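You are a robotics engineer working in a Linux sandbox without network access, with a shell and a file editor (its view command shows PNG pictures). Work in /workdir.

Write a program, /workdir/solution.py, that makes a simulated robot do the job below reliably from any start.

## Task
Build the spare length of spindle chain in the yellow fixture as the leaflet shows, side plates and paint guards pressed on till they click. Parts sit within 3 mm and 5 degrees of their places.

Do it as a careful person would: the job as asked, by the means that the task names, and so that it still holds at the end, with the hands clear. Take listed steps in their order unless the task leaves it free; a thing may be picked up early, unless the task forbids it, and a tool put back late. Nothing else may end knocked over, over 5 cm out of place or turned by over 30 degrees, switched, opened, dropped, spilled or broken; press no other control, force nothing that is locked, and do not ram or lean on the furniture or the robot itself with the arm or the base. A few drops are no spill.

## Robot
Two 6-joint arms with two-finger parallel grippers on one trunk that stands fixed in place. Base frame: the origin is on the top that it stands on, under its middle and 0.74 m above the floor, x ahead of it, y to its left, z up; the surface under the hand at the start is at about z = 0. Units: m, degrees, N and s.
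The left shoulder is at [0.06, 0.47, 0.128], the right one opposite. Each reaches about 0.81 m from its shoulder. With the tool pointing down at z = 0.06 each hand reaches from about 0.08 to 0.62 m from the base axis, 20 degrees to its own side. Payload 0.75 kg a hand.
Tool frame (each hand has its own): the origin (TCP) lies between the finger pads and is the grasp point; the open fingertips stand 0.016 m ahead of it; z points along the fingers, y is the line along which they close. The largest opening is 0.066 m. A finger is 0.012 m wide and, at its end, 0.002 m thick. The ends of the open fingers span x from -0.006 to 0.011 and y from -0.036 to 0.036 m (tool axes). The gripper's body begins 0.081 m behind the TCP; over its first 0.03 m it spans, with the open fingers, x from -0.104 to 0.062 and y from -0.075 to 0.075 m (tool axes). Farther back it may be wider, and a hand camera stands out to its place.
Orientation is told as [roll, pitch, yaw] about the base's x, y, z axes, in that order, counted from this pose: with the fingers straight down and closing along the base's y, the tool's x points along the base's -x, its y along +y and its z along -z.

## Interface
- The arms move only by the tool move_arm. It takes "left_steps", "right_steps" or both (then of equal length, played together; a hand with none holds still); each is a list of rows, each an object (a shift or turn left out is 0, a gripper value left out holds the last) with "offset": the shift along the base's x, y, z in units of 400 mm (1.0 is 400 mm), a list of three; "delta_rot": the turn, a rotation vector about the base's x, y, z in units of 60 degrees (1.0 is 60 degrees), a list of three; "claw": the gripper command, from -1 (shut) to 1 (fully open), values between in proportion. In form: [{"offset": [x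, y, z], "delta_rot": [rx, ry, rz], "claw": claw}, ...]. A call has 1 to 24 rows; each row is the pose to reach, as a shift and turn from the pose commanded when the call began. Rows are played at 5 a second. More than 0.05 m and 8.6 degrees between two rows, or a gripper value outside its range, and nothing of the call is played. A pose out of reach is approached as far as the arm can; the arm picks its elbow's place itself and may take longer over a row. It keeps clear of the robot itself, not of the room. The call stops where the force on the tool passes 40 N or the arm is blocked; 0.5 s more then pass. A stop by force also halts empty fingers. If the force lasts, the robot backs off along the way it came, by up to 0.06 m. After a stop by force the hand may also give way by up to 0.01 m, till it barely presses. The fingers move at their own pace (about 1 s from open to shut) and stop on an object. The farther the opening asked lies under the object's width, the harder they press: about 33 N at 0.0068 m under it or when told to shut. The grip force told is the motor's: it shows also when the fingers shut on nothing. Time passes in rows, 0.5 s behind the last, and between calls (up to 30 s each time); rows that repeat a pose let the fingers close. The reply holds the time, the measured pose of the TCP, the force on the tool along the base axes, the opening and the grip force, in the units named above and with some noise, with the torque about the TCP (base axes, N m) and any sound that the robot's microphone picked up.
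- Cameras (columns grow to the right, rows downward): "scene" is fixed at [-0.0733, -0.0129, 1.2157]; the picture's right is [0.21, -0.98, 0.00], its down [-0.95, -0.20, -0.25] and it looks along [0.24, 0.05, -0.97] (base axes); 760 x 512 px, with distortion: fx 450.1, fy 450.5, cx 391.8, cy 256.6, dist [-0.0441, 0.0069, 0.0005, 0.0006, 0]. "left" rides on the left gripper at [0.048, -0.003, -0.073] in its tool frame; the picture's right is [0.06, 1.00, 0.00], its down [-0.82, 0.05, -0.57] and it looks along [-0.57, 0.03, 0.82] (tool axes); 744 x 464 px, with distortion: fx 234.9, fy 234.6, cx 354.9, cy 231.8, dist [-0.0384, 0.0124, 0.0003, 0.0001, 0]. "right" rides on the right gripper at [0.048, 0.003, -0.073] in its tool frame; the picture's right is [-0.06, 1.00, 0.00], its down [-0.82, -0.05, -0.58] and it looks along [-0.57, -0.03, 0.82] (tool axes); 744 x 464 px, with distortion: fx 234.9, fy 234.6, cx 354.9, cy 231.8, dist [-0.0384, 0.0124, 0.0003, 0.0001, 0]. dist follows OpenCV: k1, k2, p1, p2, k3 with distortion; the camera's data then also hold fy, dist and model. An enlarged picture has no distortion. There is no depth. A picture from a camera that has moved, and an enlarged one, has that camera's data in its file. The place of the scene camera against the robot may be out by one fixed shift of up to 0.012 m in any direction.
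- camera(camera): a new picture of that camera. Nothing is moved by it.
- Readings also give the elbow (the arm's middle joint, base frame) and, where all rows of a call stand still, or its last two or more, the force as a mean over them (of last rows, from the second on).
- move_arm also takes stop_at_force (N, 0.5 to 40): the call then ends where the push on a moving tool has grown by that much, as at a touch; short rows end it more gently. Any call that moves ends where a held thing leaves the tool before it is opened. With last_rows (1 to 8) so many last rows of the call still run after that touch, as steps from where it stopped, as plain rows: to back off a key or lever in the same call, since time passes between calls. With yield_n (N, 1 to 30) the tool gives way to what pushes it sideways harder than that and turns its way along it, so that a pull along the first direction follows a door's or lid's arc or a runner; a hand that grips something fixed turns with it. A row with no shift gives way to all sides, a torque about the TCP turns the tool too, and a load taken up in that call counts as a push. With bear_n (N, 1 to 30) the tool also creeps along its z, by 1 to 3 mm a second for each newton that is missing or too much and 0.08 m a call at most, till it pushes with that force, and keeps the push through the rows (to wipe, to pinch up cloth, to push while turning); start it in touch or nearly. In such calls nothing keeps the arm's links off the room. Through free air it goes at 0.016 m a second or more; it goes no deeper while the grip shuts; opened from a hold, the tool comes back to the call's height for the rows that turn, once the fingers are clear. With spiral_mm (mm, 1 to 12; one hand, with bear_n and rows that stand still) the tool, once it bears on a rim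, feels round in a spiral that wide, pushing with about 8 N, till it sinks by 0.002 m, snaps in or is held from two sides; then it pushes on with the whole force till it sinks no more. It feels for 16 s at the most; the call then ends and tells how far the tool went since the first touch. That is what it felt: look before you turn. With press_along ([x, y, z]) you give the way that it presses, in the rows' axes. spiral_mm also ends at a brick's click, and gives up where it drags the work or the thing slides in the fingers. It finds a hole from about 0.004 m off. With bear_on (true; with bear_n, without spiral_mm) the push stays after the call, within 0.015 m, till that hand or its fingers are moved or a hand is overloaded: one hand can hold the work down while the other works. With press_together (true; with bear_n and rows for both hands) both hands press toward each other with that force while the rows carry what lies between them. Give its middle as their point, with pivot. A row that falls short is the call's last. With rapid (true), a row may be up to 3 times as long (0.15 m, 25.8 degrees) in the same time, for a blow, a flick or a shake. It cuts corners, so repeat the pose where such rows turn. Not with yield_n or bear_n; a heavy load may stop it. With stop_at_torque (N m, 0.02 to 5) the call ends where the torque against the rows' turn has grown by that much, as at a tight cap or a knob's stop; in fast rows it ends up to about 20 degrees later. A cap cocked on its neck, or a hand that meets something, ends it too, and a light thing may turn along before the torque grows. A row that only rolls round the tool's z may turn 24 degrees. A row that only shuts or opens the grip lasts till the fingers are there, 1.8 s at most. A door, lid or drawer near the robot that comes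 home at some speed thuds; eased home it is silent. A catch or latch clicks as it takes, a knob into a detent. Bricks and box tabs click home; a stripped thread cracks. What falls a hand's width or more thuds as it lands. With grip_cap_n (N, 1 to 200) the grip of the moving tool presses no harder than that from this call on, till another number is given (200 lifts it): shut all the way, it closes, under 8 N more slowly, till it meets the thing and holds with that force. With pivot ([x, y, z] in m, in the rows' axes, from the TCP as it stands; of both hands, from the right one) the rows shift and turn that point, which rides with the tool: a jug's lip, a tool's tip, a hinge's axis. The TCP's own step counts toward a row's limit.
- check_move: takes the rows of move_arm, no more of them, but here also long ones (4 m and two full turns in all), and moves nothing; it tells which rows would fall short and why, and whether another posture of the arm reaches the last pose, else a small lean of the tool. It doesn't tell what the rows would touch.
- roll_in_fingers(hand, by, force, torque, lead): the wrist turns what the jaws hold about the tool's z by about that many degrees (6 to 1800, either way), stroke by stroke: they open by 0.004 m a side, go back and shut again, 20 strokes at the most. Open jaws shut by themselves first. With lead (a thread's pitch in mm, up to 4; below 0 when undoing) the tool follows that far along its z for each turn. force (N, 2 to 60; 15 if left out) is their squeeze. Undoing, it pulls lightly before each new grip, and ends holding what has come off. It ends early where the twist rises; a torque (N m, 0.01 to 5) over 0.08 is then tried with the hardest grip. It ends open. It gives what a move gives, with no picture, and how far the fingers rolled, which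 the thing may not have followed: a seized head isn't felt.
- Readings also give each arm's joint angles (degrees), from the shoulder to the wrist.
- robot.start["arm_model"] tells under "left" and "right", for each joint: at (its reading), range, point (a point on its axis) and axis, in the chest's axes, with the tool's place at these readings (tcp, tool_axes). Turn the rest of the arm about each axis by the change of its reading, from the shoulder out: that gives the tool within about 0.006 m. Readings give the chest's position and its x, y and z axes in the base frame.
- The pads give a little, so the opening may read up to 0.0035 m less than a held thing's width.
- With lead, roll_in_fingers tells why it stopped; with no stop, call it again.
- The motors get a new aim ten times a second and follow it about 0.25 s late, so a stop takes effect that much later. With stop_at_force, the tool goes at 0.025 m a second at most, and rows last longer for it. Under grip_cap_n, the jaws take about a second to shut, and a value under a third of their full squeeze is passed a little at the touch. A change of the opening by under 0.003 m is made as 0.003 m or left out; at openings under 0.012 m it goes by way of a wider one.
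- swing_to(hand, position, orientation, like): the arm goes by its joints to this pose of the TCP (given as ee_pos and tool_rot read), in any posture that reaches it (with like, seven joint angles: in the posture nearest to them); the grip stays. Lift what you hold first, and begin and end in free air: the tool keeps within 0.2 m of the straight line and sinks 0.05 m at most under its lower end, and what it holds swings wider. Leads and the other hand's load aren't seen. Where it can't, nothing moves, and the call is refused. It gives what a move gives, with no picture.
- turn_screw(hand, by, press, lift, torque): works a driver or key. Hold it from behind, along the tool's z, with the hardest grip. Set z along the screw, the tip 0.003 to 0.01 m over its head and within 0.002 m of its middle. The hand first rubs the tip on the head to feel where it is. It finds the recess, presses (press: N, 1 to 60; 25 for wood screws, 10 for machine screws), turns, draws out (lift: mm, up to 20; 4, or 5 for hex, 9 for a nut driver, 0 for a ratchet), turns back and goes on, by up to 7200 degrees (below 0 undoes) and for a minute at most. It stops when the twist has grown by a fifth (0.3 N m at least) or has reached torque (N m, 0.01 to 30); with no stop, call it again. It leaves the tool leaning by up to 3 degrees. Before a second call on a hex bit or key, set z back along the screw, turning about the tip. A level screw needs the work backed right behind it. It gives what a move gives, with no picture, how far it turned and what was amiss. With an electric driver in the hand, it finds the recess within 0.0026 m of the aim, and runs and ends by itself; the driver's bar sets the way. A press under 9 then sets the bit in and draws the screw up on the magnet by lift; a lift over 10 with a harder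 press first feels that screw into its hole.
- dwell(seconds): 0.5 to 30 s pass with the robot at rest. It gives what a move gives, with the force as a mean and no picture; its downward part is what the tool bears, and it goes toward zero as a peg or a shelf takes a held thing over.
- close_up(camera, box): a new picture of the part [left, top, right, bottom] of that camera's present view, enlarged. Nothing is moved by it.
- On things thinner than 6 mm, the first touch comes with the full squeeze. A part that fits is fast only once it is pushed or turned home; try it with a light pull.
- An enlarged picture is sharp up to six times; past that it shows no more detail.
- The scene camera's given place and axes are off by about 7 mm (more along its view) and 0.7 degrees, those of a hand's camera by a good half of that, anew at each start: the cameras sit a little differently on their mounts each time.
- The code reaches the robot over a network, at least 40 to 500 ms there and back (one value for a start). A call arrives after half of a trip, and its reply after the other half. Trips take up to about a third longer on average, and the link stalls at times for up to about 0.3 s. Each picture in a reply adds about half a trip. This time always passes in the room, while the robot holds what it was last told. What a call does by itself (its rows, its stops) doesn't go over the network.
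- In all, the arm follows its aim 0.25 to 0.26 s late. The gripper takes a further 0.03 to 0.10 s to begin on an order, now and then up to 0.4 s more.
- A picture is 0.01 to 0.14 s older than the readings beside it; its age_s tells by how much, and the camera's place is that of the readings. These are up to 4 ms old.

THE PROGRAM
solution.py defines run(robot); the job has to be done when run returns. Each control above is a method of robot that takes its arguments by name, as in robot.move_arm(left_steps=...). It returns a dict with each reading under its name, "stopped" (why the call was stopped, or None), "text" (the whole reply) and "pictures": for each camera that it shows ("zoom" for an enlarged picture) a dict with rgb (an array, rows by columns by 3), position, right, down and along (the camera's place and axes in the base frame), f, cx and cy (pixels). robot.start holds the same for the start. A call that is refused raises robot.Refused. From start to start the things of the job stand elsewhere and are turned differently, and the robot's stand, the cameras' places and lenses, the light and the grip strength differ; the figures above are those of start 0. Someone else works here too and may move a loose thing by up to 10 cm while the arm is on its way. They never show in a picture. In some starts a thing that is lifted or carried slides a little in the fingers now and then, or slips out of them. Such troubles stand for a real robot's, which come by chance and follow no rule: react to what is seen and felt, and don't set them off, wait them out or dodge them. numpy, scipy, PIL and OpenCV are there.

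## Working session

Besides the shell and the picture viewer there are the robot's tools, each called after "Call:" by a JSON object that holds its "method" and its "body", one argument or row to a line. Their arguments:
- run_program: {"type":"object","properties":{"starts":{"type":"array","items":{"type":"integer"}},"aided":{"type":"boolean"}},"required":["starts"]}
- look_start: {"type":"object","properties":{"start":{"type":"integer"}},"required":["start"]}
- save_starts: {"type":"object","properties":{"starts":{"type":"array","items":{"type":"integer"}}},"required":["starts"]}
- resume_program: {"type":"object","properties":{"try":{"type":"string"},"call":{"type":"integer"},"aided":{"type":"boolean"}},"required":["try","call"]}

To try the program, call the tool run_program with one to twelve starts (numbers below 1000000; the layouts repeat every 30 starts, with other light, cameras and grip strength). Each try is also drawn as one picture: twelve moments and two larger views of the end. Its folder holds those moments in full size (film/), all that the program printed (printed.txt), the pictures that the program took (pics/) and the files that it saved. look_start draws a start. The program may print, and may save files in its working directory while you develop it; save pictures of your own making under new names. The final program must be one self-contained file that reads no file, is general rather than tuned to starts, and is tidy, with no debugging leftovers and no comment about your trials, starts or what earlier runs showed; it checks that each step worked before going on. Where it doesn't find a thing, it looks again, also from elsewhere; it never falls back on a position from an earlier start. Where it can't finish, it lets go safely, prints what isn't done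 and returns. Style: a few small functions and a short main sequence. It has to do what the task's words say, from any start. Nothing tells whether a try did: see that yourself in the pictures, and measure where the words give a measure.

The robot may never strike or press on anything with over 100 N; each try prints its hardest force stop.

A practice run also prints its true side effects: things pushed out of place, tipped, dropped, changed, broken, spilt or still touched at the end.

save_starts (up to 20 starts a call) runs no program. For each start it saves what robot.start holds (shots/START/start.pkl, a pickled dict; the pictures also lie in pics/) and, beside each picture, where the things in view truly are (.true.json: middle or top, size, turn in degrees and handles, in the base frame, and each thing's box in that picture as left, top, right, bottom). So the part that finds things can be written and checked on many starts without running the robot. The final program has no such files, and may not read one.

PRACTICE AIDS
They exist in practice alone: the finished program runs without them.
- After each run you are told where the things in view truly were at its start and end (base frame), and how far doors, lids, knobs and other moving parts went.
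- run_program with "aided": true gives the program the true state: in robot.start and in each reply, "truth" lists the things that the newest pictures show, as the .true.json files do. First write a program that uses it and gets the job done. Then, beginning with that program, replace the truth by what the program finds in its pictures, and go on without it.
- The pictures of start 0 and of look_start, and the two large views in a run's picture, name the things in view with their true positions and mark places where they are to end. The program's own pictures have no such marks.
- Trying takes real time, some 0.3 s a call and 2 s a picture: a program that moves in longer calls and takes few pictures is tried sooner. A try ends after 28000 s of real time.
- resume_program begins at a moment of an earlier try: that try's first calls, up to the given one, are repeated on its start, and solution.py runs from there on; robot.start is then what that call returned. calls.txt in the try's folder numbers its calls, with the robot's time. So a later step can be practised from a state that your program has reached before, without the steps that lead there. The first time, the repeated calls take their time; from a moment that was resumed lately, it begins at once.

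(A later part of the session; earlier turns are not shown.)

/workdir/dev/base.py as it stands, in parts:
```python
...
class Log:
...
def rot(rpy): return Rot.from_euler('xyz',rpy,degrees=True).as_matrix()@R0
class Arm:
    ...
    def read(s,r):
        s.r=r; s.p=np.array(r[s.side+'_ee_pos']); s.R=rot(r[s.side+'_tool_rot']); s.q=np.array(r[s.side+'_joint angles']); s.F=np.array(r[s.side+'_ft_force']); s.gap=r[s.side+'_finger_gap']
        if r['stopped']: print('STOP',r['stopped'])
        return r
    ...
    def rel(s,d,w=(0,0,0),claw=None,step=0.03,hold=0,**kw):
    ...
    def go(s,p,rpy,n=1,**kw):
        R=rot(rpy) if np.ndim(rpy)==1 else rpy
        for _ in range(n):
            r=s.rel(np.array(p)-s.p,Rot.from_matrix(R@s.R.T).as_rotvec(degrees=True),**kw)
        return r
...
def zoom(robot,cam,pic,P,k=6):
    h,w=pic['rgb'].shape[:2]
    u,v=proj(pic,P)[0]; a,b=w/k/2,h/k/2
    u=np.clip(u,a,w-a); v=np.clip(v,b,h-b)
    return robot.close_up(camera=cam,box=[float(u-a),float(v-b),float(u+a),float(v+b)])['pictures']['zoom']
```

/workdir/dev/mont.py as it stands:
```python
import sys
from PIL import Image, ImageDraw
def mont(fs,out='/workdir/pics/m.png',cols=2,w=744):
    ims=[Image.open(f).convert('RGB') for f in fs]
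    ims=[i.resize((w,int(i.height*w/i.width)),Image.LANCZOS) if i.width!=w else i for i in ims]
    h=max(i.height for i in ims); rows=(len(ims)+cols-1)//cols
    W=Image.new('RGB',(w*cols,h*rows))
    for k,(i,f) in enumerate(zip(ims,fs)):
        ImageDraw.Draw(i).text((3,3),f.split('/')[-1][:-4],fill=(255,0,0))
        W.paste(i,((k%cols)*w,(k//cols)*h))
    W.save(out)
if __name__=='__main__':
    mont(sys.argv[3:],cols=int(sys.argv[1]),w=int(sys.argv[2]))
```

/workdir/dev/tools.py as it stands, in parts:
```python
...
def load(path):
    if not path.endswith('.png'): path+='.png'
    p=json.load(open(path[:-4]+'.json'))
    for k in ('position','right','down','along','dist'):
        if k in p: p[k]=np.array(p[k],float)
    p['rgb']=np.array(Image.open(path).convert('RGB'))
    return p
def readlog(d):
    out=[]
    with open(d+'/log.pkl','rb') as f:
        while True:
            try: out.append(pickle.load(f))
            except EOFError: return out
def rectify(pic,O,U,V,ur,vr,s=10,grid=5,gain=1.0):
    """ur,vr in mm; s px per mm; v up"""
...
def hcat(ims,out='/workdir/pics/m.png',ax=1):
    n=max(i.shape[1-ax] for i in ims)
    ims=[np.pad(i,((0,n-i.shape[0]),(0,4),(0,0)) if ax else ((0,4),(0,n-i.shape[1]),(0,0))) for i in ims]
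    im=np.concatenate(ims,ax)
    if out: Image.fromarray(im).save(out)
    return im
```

View /workdir/pics/m.png

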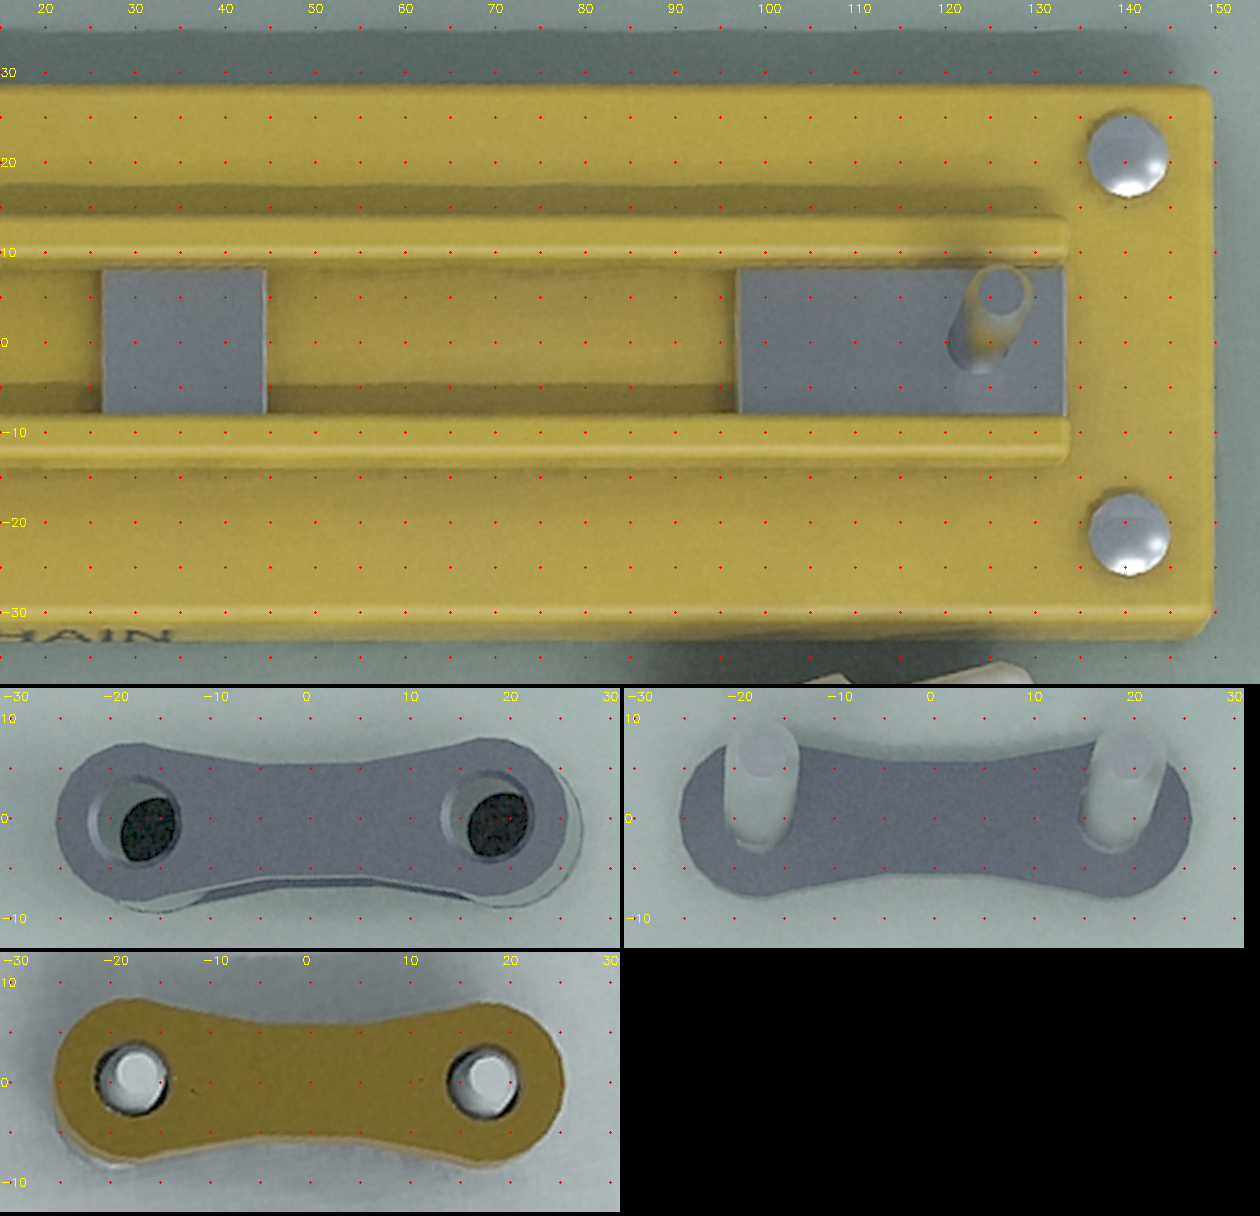

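```bash
cd /workdir
cat > dev/vis.py <<'E'
import cv2
import numpy as np
from scipy.ndimage import gaussian_filter1d
from scipy.spatial import ConvexHull
from scipy.spatial.transform import Rotation

MM = 0.001
inv, norm = np.linalg.inv, np.linalg.norm


def pose(p=(0, 0, 0), turn=(0, 0, 0)):
    """4x4 pose from a position and a rotation vector (radians) or matrix."""
    T = np.eye(4)
    T[:3, :3] = turn if np.ndim(turn) == 2 else Rotation.from_rotvec(turn).as_matrix()
    T[:3, 3] = p
    return T


def twist(T):
    return np.r_[T[:3, 3], Rotation.from_matrix(T[:3, :3]).as_rotvec()]


def apply(T, points):
    return np.asarray(points) @ T[:3, :3].T + T[:3, 3]


def unit(v):
    return v / (norm(v, axis=-1, keepdims=True) + 1e-12)


DARK, LIGHT, YELLOW, GREY, ANY = (-.4, -.4, -.2), (.5, .2, .3), (.6, .4, -1), (-.6, -.4, 1), (0, 0, 0)


class Solid:
    """A convex piece of a part, given by points in mm, with the colour contrast of its outline."""

    def __init__(self, points, tone, creases=False):
        self.points = np.asarray(points, float) * MM
        hull = ConvexHull(self.points)
        self.tone, self.faces = tone, hull.equations
        self.planes = np.unique(hull.equations.round(7), axis=0)
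        face, corner = np.nonzero(hull.neighbors > np.arange(len(hull.simplices))[:, None])
        self.sides = np.c_[face, hull.neighbors[face, corner]]
        self.ends = self.points[np.c_[hull.simplices[face, (corner + 1) % 3], hull.simplices[face, (corner + 2) % 3]]]
        self.sharp = creases & (np.prod(self.faces[self.sides, :3], axis=1).sum(1) < 0.5)
        self.middle = self.points.mean(0)
        self.radius = norm(self.points - self.middle, axis=1).max()

    def edges(self, eye):
        """End points of the edges seen from the eye, and which of them are outline."""
        front = (self.faces @ np.r_[eye, 1] > 0)[self.sides].sum(1)
        seen = (front == 1) | ((front == 2) & self.sharp)
        return self.ends[seen], front[seen] == 1

    def hides(self, points, eye, margin=2e-5):
        hidden = np.zeros(len(points), bool)
        near = norm(np.cross(unit(points - eye), self.middle - eye), axis=1) < self.radius + margin
        at_point = points[near] @ self.planes[:, :3].T + self.planes[:, 3] - margin
        rise = self.planes @ np.r_[eye, 1] - margin - at_point
        t = -at_point / np.where(abs(rise) < 1e-12, 1e-12, rise)
        enter = np.where(rise < -1e-12, t, 0).max(1, initial=0)
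        leave = np.where(rise >= -1e-12, t, 1).min(1, initial=1)
        hidden[near] = enter <= leave
        return hidden


def lathe(profile, tone, at=(0, 0), creases=False, n=24):
    a = np.arange(n) * 2 * np.pi / n
    return Solid([(at[0] + r * np.cos(t), at[1] + r * np.sin(t), z) for r, z in profile for t in a], tone, creases)


def block(xs, ys, zs, tone, round_by=0.0):
    corners = np.array([(x, y, z) for x in xs for y in ys for z in zs], float)
    out = np.sign(corners - corners.mean(0))
    ways = unit(np.array([(i, j, k) for i in (0, 1) for j in (0, 1) for k in (0, 1)][1:], float))
    return Solid(np.concatenate([corners + round_by * out * (w - 1) for w in ways]), tone)


class View:
    """A picture with its lens."""

    def __init__(self, pic):
        self.rgb = pic['rgb']
        self.f = np.array([pic['f'], pic.get('fy', pic['f'])])
        self.centre = np.array([pic['cx'], pic['cy']])
        self.dist = np.asarray(pic.get('dist', np.zeros(5)), float)
        self.size = np.array(self.rgb.shape[1::-1])
        self.told = pose(pic['position'], Rotation.from_matrix(np.c_[pic['right'], pic['down'], pic['along']]).as_matrix())
        self.log = np.log(cv2.GaussianBlur(self.rgb.astype(np.float32), (0, 0), 0.7) + 12)

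    def project(self, points):
        """Pixels of points given in the camera's frame."""
        xy = points[..., :2] / np.maximum(points[..., 2:], 1e-3)
        r2 = np.minimum((xy ** 2).sum(-1, keepdims=True), 4)
        k1, k2, p1, p2, _ = self.dist
        skew = 2 * xy * (xy @ [p2, p1])[..., None] + r2 * [p2, p1]
        return (xy * (1 + k1 * r2 + k2 * r2 ** 2) + skew) * self.f + self.centre

    def inside(self, pixels, margin=2):
        return ((pixels >= margin) & (pixels < self.size - 1 - margin)).all(-1)


def sample(image, pixels):
    return cv2.remap(image, pixels.astype(np.float32), None, cv2.INTER_LINEAR, borderMode=cv2.BORDER_REPLICATE)


def outline(view, solids, T, cover=(), spacing=7):
    """Visible edge points of the solids at T (camera frame): points, pixels, normals, tones."""
    eye = inv(T)[:3, 3]
    found = []
    for i, solid in enumerate(solids):
        if solid.tone is None:
            continue
        ends, outer = solid.edges(eye)
        seen = apply(T, ends)
        length = norm(ends[:, 1] - ends[:, 0], axis=1) * view.f[0] / np.maximum(norm(seen, axis=2).mean(1), 0.03)
        total = np.r_[0, np.cumsum(length)]
        s = np.arange(spacing / 2, total[-1], spacing)
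        k = np.searchsorted(total, s) - 1
        way = ends[k, 1] - ends[k, 0]
        points = ends[k, 0] + way * ((s - total[k]) / length[k])[:, None]
        out = np.cross(way, points - eye)
        out *= np.sign(((points - solid.middle) * out).sum(1))[:, None]
        found.append(np.c_[points, unit(way), unit(out), np.outer(outer[k], solid.tone), np.full(len(k), i)])
    E = np.concatenate(found)
    seen = apply(T, E[:, :3])
    E = E[view.inside(view.project(seen)) & (seen[:, 2] > 0.02)]
    for i, solid in enumerate(solids):
        E = E[~solid.hides(E[:, :3], eye) | (E[:, 12] == i)]
    for others, Tc, margin in cover:
        for solid in others:
            E = E[~solid.hides(apply(inv(Tc) @ T, E[:, :3]), inv(Tc)[:3, 3], margin)]
    pixels, ahead, beyond = (view.project(apply(T, E[:, :3] + d * 1e-4)) for d in (0, E[:, 3:6], E[:, 6:9]))
    normals = unit(ahead - pixels) @ [[0, 1], [-1, 0]]
    normals *= np.sign((normals * (beyond - pixels)).sum(1))[:, None]
    return E[:, :3], pixels, normals, E[:, 9:12]


def edge_strength(view, pixels, normals, tones, reach):
    """How much each place along the normals looks like the expected edge (0 to 1)."""
    s = np.arange(-reach, reach + 1)
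    line = pixels[:, None] + s[:, None] * normals[:, None]
    across = (normals @ [[0, 1], [-1, 0]])[:, None]
    colour = sum(sample(view.log, line + k * across) for k in (-2, 0, 2)) / 3
    step = -2.5 * gaussian_filter1d(colour, 1.0, axis=1, order=1)
    signed = np.maximum((step * tones[:, None]).sum(2), 0)
    contrast = np.where(tones.any(1)[:, None], signed, 0.6 * norm(step, axis=2))
    contrast = np.maximum(contrast - 0.01, 0)
    around = np.maximum(cv2.dilate(contrast, np.ones((1, 7), np.uint8)), 1e-6)
    return s, (contrast / around) ** 4 * around / (around + 0.08)


def fit(views, solids, T, spread, cover=(), reach=(0.05, 0.02, 0.008), frame=np.eye(4), start=None):
    """Moves the solids from T (camera frame) till their edges lie on those of the pictures.

    spread is the expected error of T along and about the axes of frame (a pose on the solids);
    reach is the angle within which edges are sought, pass by pass. Returns the pose, the
    share of edge points that were met and the remaining error of the pose."""
    def moved(x):
        return T @ frame @ pose(x[:3], x[3:]) @ inv(frame)

    x = np.zeros(6) if start is None else twist(inv(T @ frame) @ start @ frame)
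    prior = np.diag(1 / np.maximum(spread, 1e-6) ** 2)
    for angle in reach:
        lines = []
        for view in views:
            points, pixels, normals, tones = outline(view, solids, moved(x), cover)
            if len(points):
                slopes = [((view.project(apply(moved(x + d), points)) - pixels) * normals).sum(1) for d in np.eye(6) * 1e-6]
                lines.append((np.array(slopes).T * 1e6, *edge_strength(view, pixels, normals, tones, max(4, int(angle * view.f[0])))))
        if not lines:
            return T, 0.0, np.asarray(spread)
        dx = np.zeros(6)
        for shrink in np.repeat(0.6 * 0.7 ** np.arange(5), 3):
            A, b, met = prior.copy(), -prior @ x, []
            for J, s, strength in lines:
                width = max(1.0, shrink * s[-1])
                w = strength * np.exp(-0.5 * ((s - (J @ dx)[:, None]) / width) ** 2)
                mass = w.sum(1)
                trust = mass / (mass + 0.3) / (6 * width ** 2)
                A += J.T @ (J * trust[:, None])
                b += J.T @ (trust * (w @ s) / (mass + 1e-9))
                met.append(w.max(1))
            dx = np.linalg.solve(A, b)
        x = x + dx
    return moved(x), np.concatenate(met).mean(), np.sqrt(np.diag(inv(A)))


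def fixture_solids(L=148.5, W=30, H=10, rail=16, gap=8.4, pin=35):
    return ([block((-L, L), (-W, W), (0, H), YELLOW, 2)]
            + [block((-132.5, 132.5), (s * gap, s * 13.4), (H - 2, rail), None, 1.5) for s in (-1, 1)]
            + [block((s * a, s * b), (-gap + .05, gap - .05), (H + .05, H + 3), GREY) for s in (-1, 1) for a, b in ((26, 44), (96, 132.5))]
            + [lathe([(4.5, H + .05), (4.5, H + .6), (2.5, H + 1.4)], GREY, (u, v), n=16) for u in (-139.5, 139.5) for v in (-21, 21)]
            + [lathe([(3.5, H + 3.1), (3.5, pin - 2.5), (2.25, pin)], ANY, (u, 0), n=16) for u in (-122.5, 122.5)])


def draw(view, items, k=1):
    im = cv2.resize(view.rgb, None, fx=k, fy=k, interpolation=cv2.INTER_CUBIC)
    for solids, T, cover, col in items:
        for p in outline(view, solids, T, cover, spacing=5 / k)[1]:
            x, y = np.round((p + .5) * k - .5).astype(int)
            im[y, x] = col
    return im
E
cat > dev/t3.py <<'E'
from tools import *
from vis import *
import time
d='/workdir/runs/004_start2/pics/'
FX=fixture_solids()
F=pose([0.25,-0.008,0],[0,0,np.radians(-90.3)])
ims=[]
for f in sorted(glob.glob(d+'0[6-9]*_left.png')):
    v=View(load(f)); T0=inv(v.told)@F
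    t=time.time()
    T,sc,err=fit([v],FX,T0,[.02]*3+[.08]*3,reach=(0.2,0.1,0.05,0.02,0.01),frame=inv(T0)@pose([0,0,0.0]))
    C=F@inv(T)
    print(f[-12:-9],'%.2f'%sc,np.round((C[:3,3]-v.told[:3,3])*1000,1),np.round(np.degrees(twist(C@inv(v.told))[3:]),2),np.round(err*1000,1),'%.2f'%(time.time()-t))
    ims.append(draw(v,[(FX,T0,(),(0,0,255)),(FX,T,(),(255,0,0))])[:300])
hcat([hcat(ims[0:10:2],None,0),hcat(ims[1:10:2],None,0)])
E
cd dev; python3 t3.py
```

```text
062 0.72 [ -8.7  -5.4 -10.5] [-1.16 -0.55  7.92] [ 1.1  1.8  0.9 11.8  4.3  2.2] 0.04
064 0.78 [ -9.3  -5.4 -11.7] [-0.84 -0.74  7.98] [ 1.2  2.   1.2 12.9  4.2  2.7] 0.03
067 0.81 [ -5.5  -7.1 -12. ] [-0.61  0.25  7.95] [ 2.2  4.   3.4 23.1  6.1  5. ] 0.02
069 0.79 [-5.9  2.5 -8.2] [-1.27 -0.17  7.97] [ 5.1  3.1  1.4 15.4 23.6 16.2] 0.02
072 0.71 [ -9.9  -5.  -11.4] [-0.65 -1.12  7.96] [ 1.7  3.1  1.2 16.3  6.5  2.8] 0.03
074 0.79 [-13.9  -5.5 -11.4] [-0.38  0.39  8.03] [ 5.2  3.3  1.  15.  23.5 15.2] 0.02
077 0.75 [-17.9   0.2  -8.9] [-0.1  -0.67  8.1 ] [ 4.5  4.2  3.8 19.2 20.6 15.6] 0.02
079 0.78 [-12.9  -5.9 -11.9] [-1.05  0.16  7.68] [ 7.2  4.2  1.3 16.2 28.5 17.7] 0.02
082 0.76 [ -4.7  -5.8 -10.9] [-1.14 -0.37  7.8 ] [ 4.4  5.6  4.9 29.1 15.5 10.5] 0.02
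084 0.77 [ -9.2  -4.9 -13.9] [ 1.81 -0.66  7.94] [ 2.9  5.5  3.2 23.2  9.3  4.7] 0.03
086 0.79 [-8.4 -7.2 -8.8] [-0.85  2.22  7.67] [ 2.3  3.6  2.7 18.   8.2  6.3] 0.03
088 0.71 [ 0.7 -5.2 -8.6] [-3.32  1.83  7.18] [ 3.3  5.4  4.6 29.9  9.   7.7] 0.02
091 0.77 [ -8.5  -5.4 -10.9] [-1.14 -0.57  7.96] [ 0.9  1.7  1.  12.   3.3  2.3] 0.03
```

View /workdir/pics/m.png

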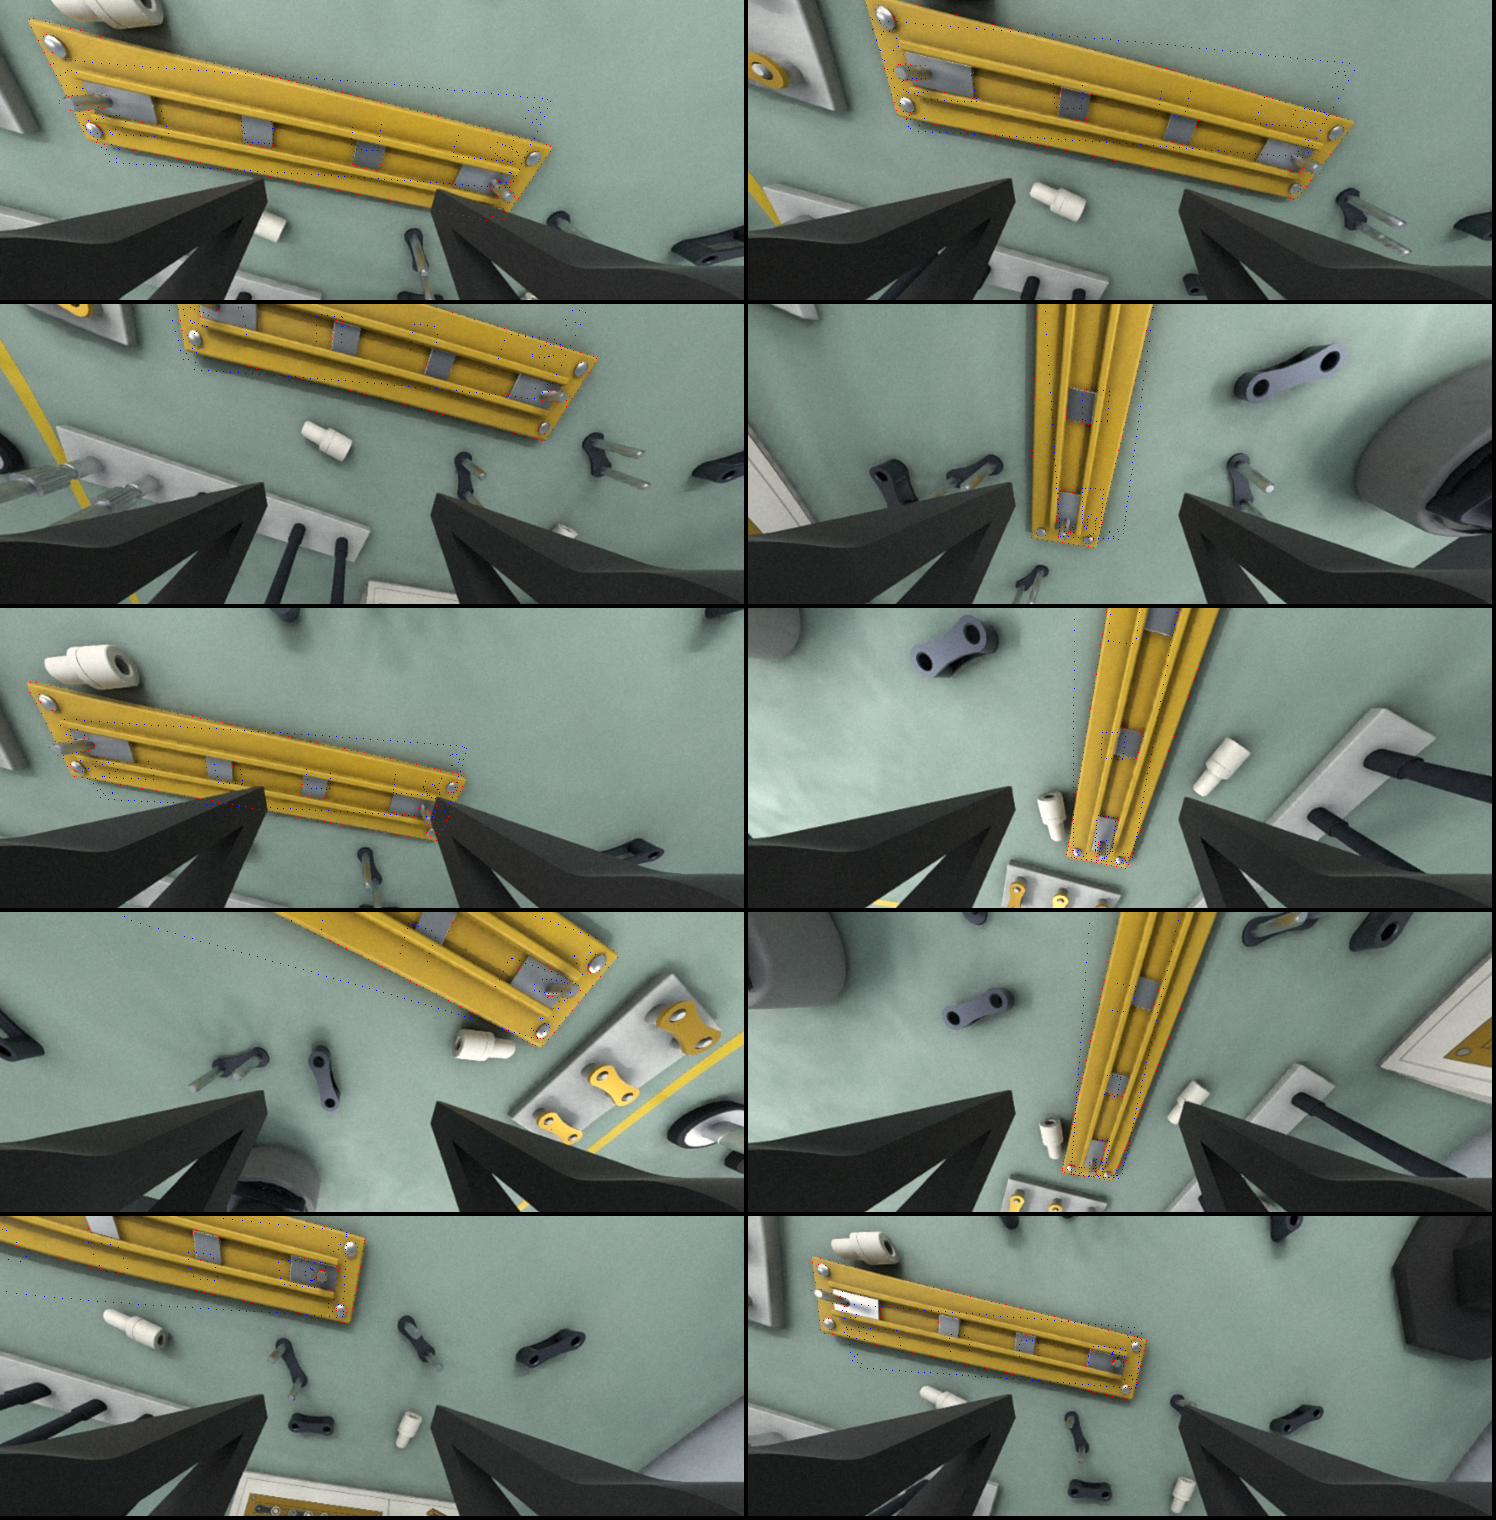

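```bash
cd /workdir; cat > dev/kin.py <<'E'
from vis import *

UPPER, FORE, HAND, CRANK = 0.3059, 0.3, 0.2, np.radians(11.31)
LOW = np.radians([-175, -104, 2, -175, -105, -175])
HIGH = np.radians([175, 70, 178, 175, 126, 175])
DOWN = np.diag([-1.0, 1, -1])
AXES = np.eye(3)[[2, 1, 1, 0, 1, 0]]
FLANGE = pose([HAND, 0, 0], [[0, 0, 1], [0, 1, 0], [-1, 0, 0]])


def chain(shoulder, q):
    """Poses of the six links and of the tool; x runs along the forearm and hand."""
    T, links = pose(shoulder), []
    for step, axis, angle in zip([(0, 0, 0), (0, 0, 0), (0.06, 0, 0.3), (0.2, 0, 0), (0.1, 0, 0), (0, 0, 0)], AXES, q):
        T = T @ pose(step, axis * angle)
        links.append(T)
    return links + [T @ FLANGE]


def joints_for(shoulder, T):
    """Joint angles for a tool pose (elbow up, wrist bent downward), or None if out of reach."""
    x, y, h = T[:3, 3] - HAND * T[:3, 2] - shoulder
    r = np.hypot(x, y)
    d = np.hypot(r, h)
    if not 0.05 < d < UPPER + FORE:
        return None
    lift = np.pi / 2 - np.arctan2(h, r) - np.arccos((UPPER ** 2 + d * d - FORE ** 2) / (2 * UPPER * d)) - CRANK
    bend = np.pi / 2 + CRANK - np.arccos((UPPER ** 2 + FORE ** 2 - d * d) / (2 * UPPER * FORE))
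    arm = Rotation.from_euler('ZY', [np.arctan2(y, x), lift + bend]).as_matrix()
    wrist = Rotation.from_matrix(arm.T @ T[:3, :3] @ FLANGE[:3, :3].T).as_euler('XYX')
    return np.r_[np.arctan2(y, x), lift, bend, wrist]
E
cat > dev/t4.py <<'E'
from tools import *
from kin import *
from base import rot
for n,name,kw,r,t in readlog('/workdir/runs/004_start2')[-30:]:
    if name!='move_arm': continue
    for s,sg in (('left',1),('right',-1)):
        T=pose(r[s+'_ee_pos'],rot(r[s+'_tool_rot'])); S=np.array([0.06,0.47*sg,0.128])
        q=joints_for(S,T)
        print(s,np.round(np.degrees(q),1),r[s+'_joint angles'],np.abs(chain(S,q)[-1]-T).max().round(5))
        if n<90: break
E
cd dev; python3 t4.py
```

```text
left [-65.9  28.9 -17.1   0.   77.8 -66. ] [65.9, 28.9, 0.0, 72.8, 0.0, 77.8, 66.0] 3e-05
left [-65.5  40.6 -40.1  -0.   90.4 -65.7] [65.5, 40.8, 0.0, 49.7, 0.1, 90.5, 65.6] 3e-05
left [-61.8  54.3 -75.6  -0.2 111.5 -62.3] [61.8, 54.4, 0.0, 14.3, 0.2, 111.5, 62.2] 3e-05
left [ -67.1   23.1  -10.5    1.4   79.9 -156.8] [67.1, 23.1, 0.0, 79.5, -1.4, 79.8, 156.7] 3e-05
left [-66.4  21.8  -9.5  -2.1  79.9 -66.5] [66.4, 21.9, 0.0, 80.5, 2.2, 79.8, 66.4] 3e-05
left [-69.4  46.9 -53.3  -2.2  98.   19.8] [69.4, 47.0, 0.0, 36.6, 2.2, 98.0, -19.9] 3e-05
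left [-75.8  33.1 -30.6  -1.8  89.3  94.3] [75.8, 33.1, 0.0, 59.4, 1.7, 89.2, -94.2] 3e-05
left [-71.   35.4 -37.3   2.1  93.3  15.7] [71.1, 35.5, 0.0, 52.7, -2.1, 93.3, -15.7] 3e-05
left [-54.1   9.6  -2.6   1.6  84.1 -54.5] [54.1, 9.6, 0.0, 87.4, -1.6, 84.0, 54.4] 4e-05
left [-50.3  24.4 -23.4 -15.2 101.5 -52.7] [50.3, 24.5, 0.0, 66.5, 15.3, 101.5, 52.7] 3e-05
left [-58.5  23.4 -19.9 -11.4  70.8 -55.7] [58.5, 23.6, 0.0, 70.0, 11.4, 70.7, 55.6] 3e-05
left [-68.3  29.8 -33.8  13.7  87.3 -67.5] [68.3, 29.9, 0.0, 56.1, -13.6, 87.3, 67.4] 3e-05
left [-65.3  40.8 -37.5   0.8  86.8 -65.8] [65.3, 40.9, 0.0, 52.5, -0.8, 86.7, 65.8] 3e-05
```

```bash
cd /workdir; cat > solution.py <<'E'
import sys; sys.path.insert(0,'/workdir/dev')
from base import *
def run(robot):
    robot=Log(robot)
    L=Arm(robot,'left'); Rr=Arm(robot,'right')
    sc=robot.start['pictures']['scene']
    L.go([0.36,0.3,0.25],[0,0,0])
    P=np.array([0.2,-0.12,0.14])
    v=P-sc['position']; a=np.degrees(np.arctan2(v[1],v[0]))
    Rr.go(P+[0.05,0,0.08],[0,0,0])
    for yaw in (a,a+90,a-90):
        Rr.go(P,[0,0,yaw],n=2)
        p=robot.camera(camera='scene')['pictures']['scene']
        zoom(robot,'scene',sc,P+[0,0,0.1],k=2)
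        zoom(robot,'scene',sc,P+[0,0,0.04],k=4.5)
    Rr.go(P,[0,0,a],n=2)
    for c in (0,-0.66,-1):
        Rr.rel([0,0,0],claw=c,hold=5)
        print(c,Rr.gap)
        zoom(robot,'scene',sc,P+[0,0,0.04],k=4.5)
        robot.camera(camera='right')
E
```

```text
(no output)
```

Call:
{"method": "run_program", "body": {
  "starts": [10]
}}

```text
start 10: the program ran to its end; ended at 28 s after 28 calls; force stops 0; side effects: none; picture: runs/006_start10/film.png
truly, at the start (base frame, m): pin link middle [0.157, -0.107, 0.023], turned 10.0 degrees; pin link middle [0.325, 0.192, 0.023], turned -128.0 degrees; pin link middle [0.014, 0.127, 0.023], turned 131.0 degrees; roller link middle [0.117, 0.118, 0.009], turned 26.0 degrees; roller link middle [0.391, 0.154, 0.009], turned -138.0 degrees; roller link middle [0.092, 0.053, 0.009], turned -20.0 degrees; roller link middle [0.338, -0.085, 0.009], turned 147.0 degrees; black spindle middle [0.415, 0.016, 0.077], turned 93.0 degrees; silver spindle middle [0.426, -0.183, 0.089], turned 93.0 degrees; black spindle middle [0.417, -0.033, 0.077], turned 93.0 degrees; black spindle middle [0.42, -0.083, 0.077], turned 93.0 degrees; silver spindle middle [0.429, -0.233, 0.089], turned 93.0 degrees; black spindle middle [0.423, -0.133, 0.077], turned 93.0 degrees; side plate middle [0.255, -0.255, 0.022], turned -94.0 degrees; side plate middle [0.301, -0.258, 0.022], turned -94.0 degrees; side plate middle [0.346, -0.262, 0.022], turned -94.0 degrees
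truly, at the end (base frame, m): pin link middle [0.157, -0.107, 0.023], turned 10.0 degrees; pin link middle [0.325, 0.192, 0.023], turned -128.0 degrees; pin link middle [0.014, 0.127, 0.023], turned 131.0 degrees; roller link middle [0.117, 0.118, 0.009], turned 26.0 degrees; roller link middle [0.391, 0.154, 0.009], turned -138.0 degrees; roller link middle [0.092, 0.053, 0.009], turned -20.0 degrees; roller link middle [0.338, -0.085, 0.009], turned 147.0 degrees; black spindle middle [0.415, 0.016, 0.077], turned 93.0 degrees; silver spindle middle [0.426, -0.183, 0.089], turned 93.0 degrees; black spindle middle [0.417, -0.033, 0.077], turned 93.0 degrees; black spindle middle [0.42, -0.083, 0.077], turned 93.0 degrees; silver spindle middle [0.429, -0.233, 0.089], turned 93.0 degrees; black spindle middle [0.423, -0.133, 0.077], turned 93.0 degrees; side plate middle [0.255, -0.255, 0.022], turned -94.0 degrees; side plate middle [0.301, -0.258, 0.022], turned -94.0 degrees; side plate middle [0.346, -0.262, 0.022], turned -94.0 degrees
0 0.0329
-0.66 0.0109
-1 0.0
```

```bash
cd /workdir; d=$(ls -d runs/* | tail -1); ls $d/pics/*.png | xargs -n1 basename | tr '\n' ' '; cat $d/printed.txt
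cat > dev/t5.py <<'E'
from tools import *
from kin import *
from base import rot
import sys
d=sys.argv[1]
log=[l for l in readlog(d) if l[1]=='close_up']
fs=sorted(glob.glob(d+'/pics/*zoom.png'))
ims=[];big=[]
for k,(l,f) in enumerate(zip(log,fs)):
    p=load(f); r=l[3]; O=np.array(r['right_ee_pos'])
    v=O-p['position']; v[2]=0; v/=np.linalg.norm(v); U=np.array([v[1],-v[0],0])
    if k in (0,2): big.append(rectify(p,O,U,[0,0,1],(-130,130),(-30,230),s=2.8,grid=10,gain=2.5))
    if k in (3,7): ims.append(rectify(p,O,U,[0,0,1],(-60,60),(-30,95),s=6,gain=2.8))
hcat([hcat(big,None),hcat(ims,None)],ax=0)
E
cd dev; python3 t5.py ../$d
```

```text
000_left.png 000_right.png 000_scene.png 006_scene.png 007_zoom.png 008_zoom.png 011_scene.png 012_zoom.png 013_zoom.png 017_scene.png 018_zoom.png 019_zoom.png 023_zoom.png 025_right.png 027_zoom.png 028_right.png 031_zoom.png 032_right.png 0 0.0329
-0.66 0.0109
-1 0.0Traceback (most recent call last):
  File "/workdir/dev/t5.py", line 10, in <module>
    p=load(f); r=l[3]; O=np.array(r['right_ee_pos'])
                                  ~^^^^^^^^^^^^^^^^
KeyError: 'right_ee_pos'
```

View /workdir/pics/m.png

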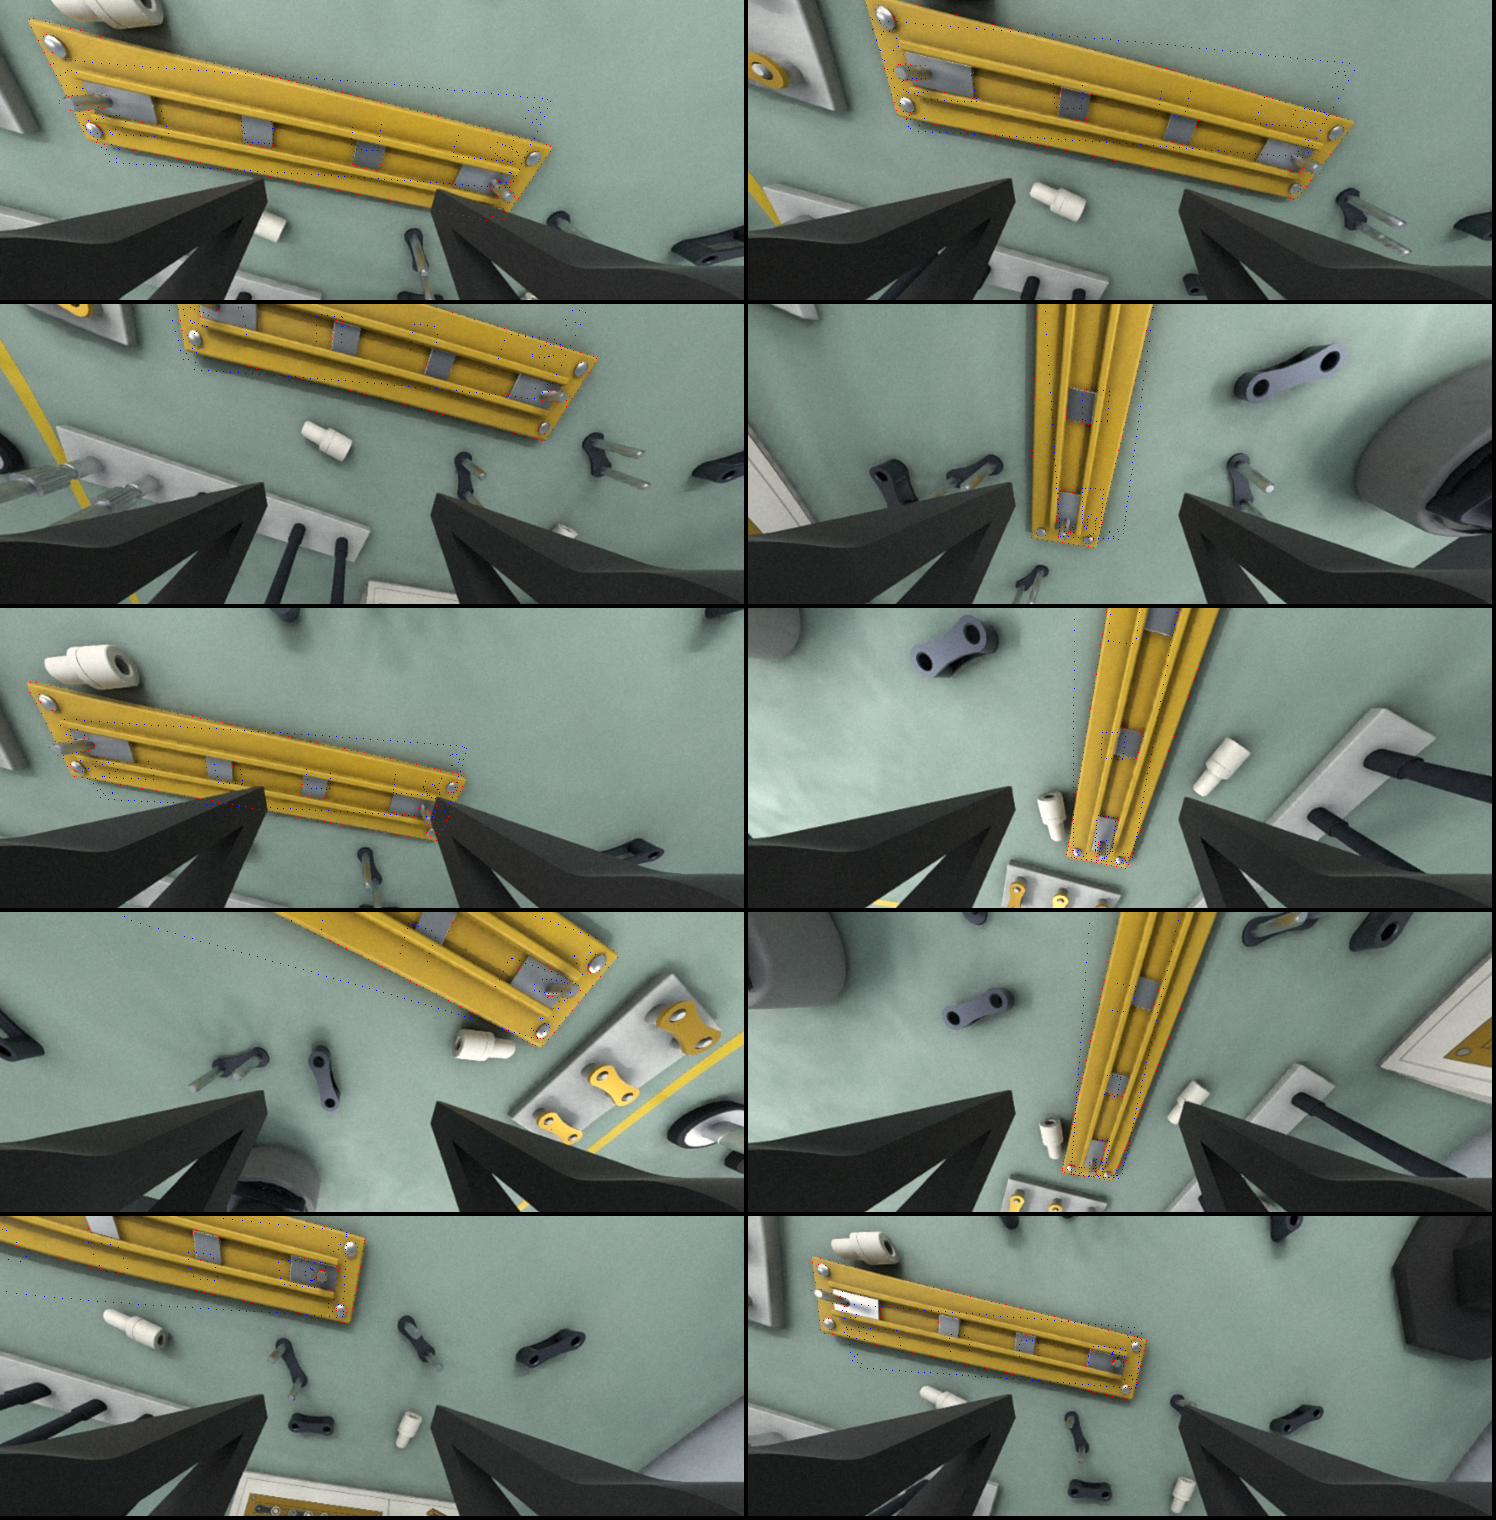

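```bash
cd /workdir/dev; python3 - <<'E'
import re
s=open('t5.py').read()
s=s.replace("log=[l for l in readlog(d) if l[1]=='close_up']","log=[]\nfor l in readlog(d):\n    if l[1]=='move_arm': last=l\n    if l[1]=='close_up': log.append(last); k=l\nprint(k[3])")
open('t5.py','w').write(s)
E
python3 t5.py ../runs/006_start10
```

```text
{'stopped': None, 'text': '4.49 times; it has an f, cx and cy of its own', '4.49 times; it has an f, cx and cy of its own': '', 'pictures': {'zoom': {'position': array([-0.3831, -0.6238,  0.3187]), 'right': array([ 0.6981, -0.716 ,  0.    ]), 'down': array([-0.1284, -0.1252, -0.9838]), 'along': array([ 0.7044,  0.6868, -0.1793]), 'f': 3015.6, 'cx': 200.8, 'cy': 261.4, 'age_s': 0.024}}}
```

View /workdir/pics/m.png

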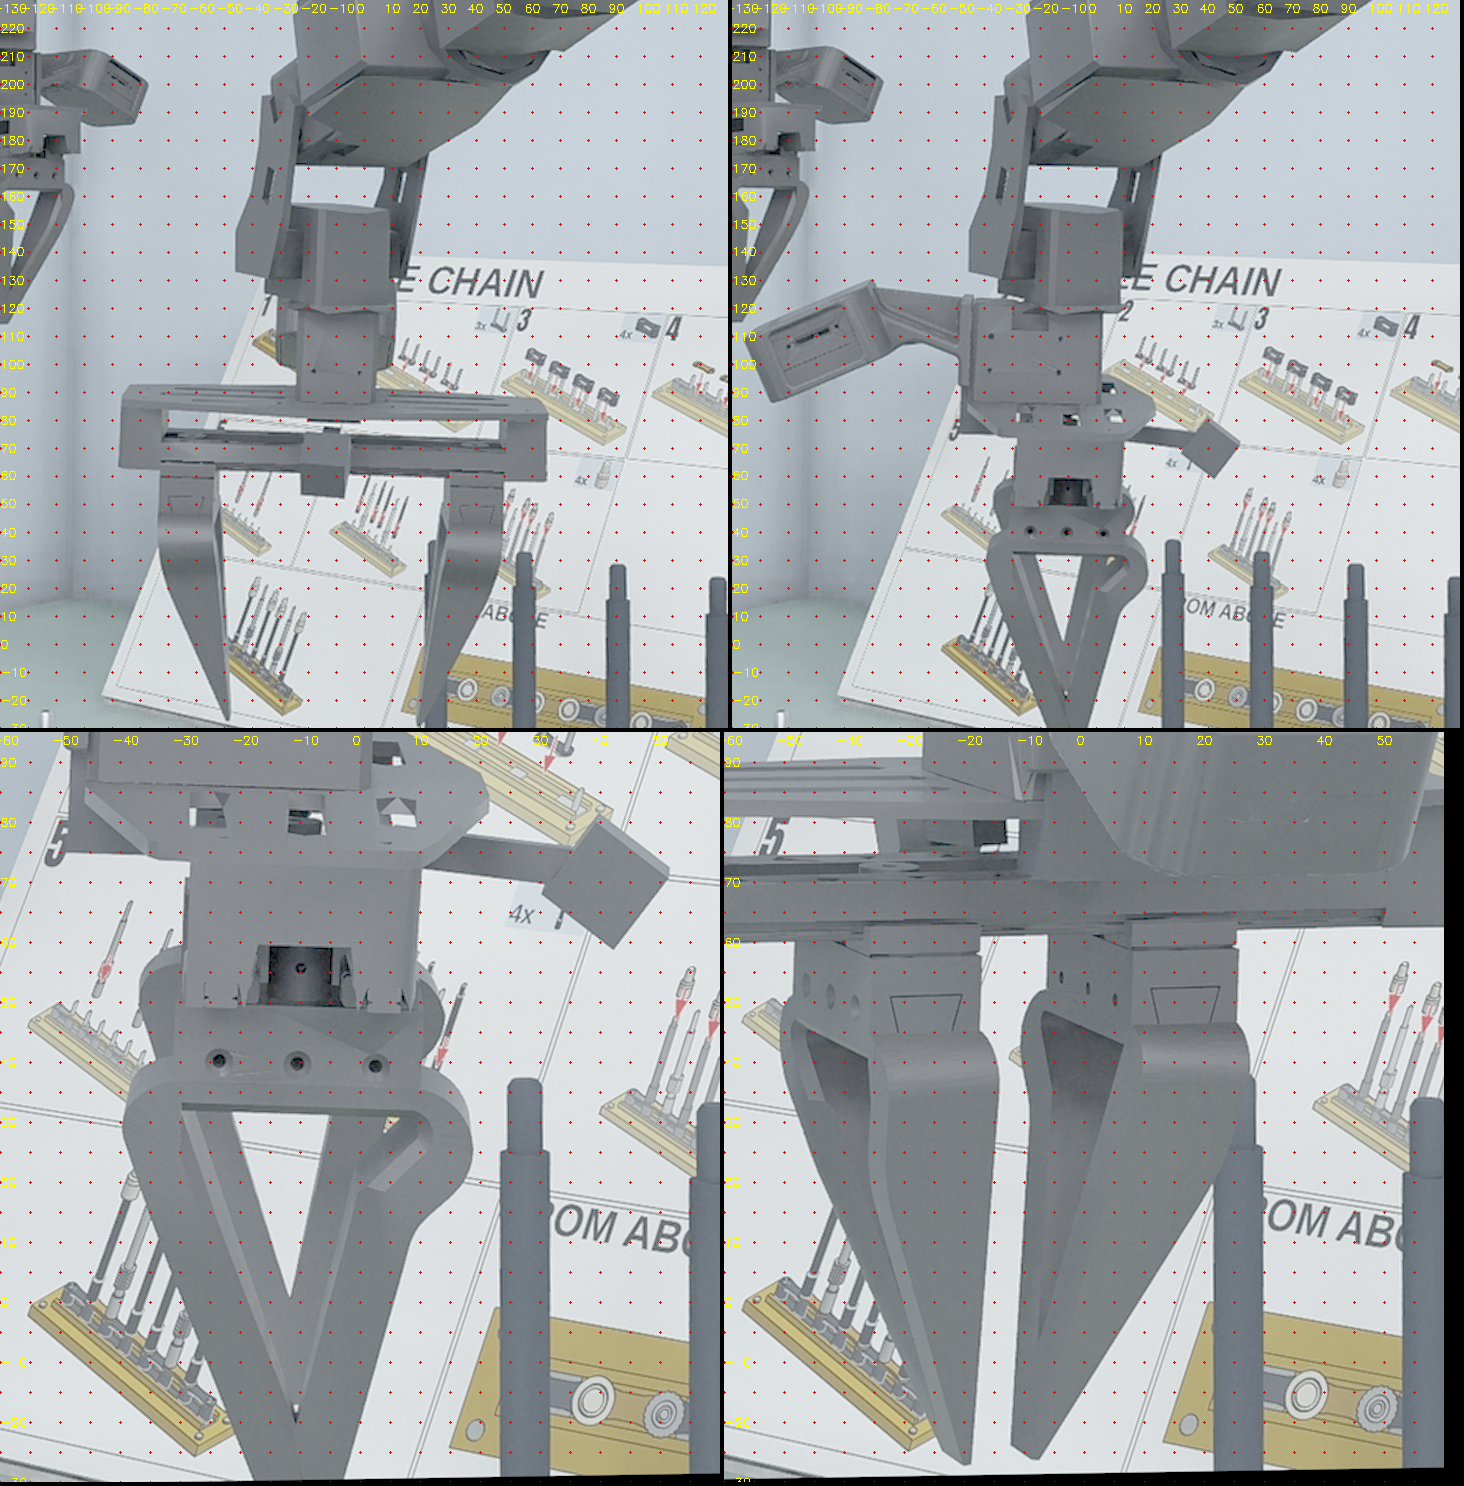

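```bash
cd /workdir; d=runs/006_start10/pics; python3 - <<'E'
import sys; sys.path.insert(0,'dev')
from tools import *
d='/workdir/runs/006_start10/pics/'
ims=[(255*(load(d+n)['rgb']/255.)**0.55).astype(np.uint8) for n in ('025_right','028_right','032_right','000_right')]
hcat([hcat(ims[:2],None),hcat(ims[2:],None)],ax=0)
E
```

```text
(no output)
```

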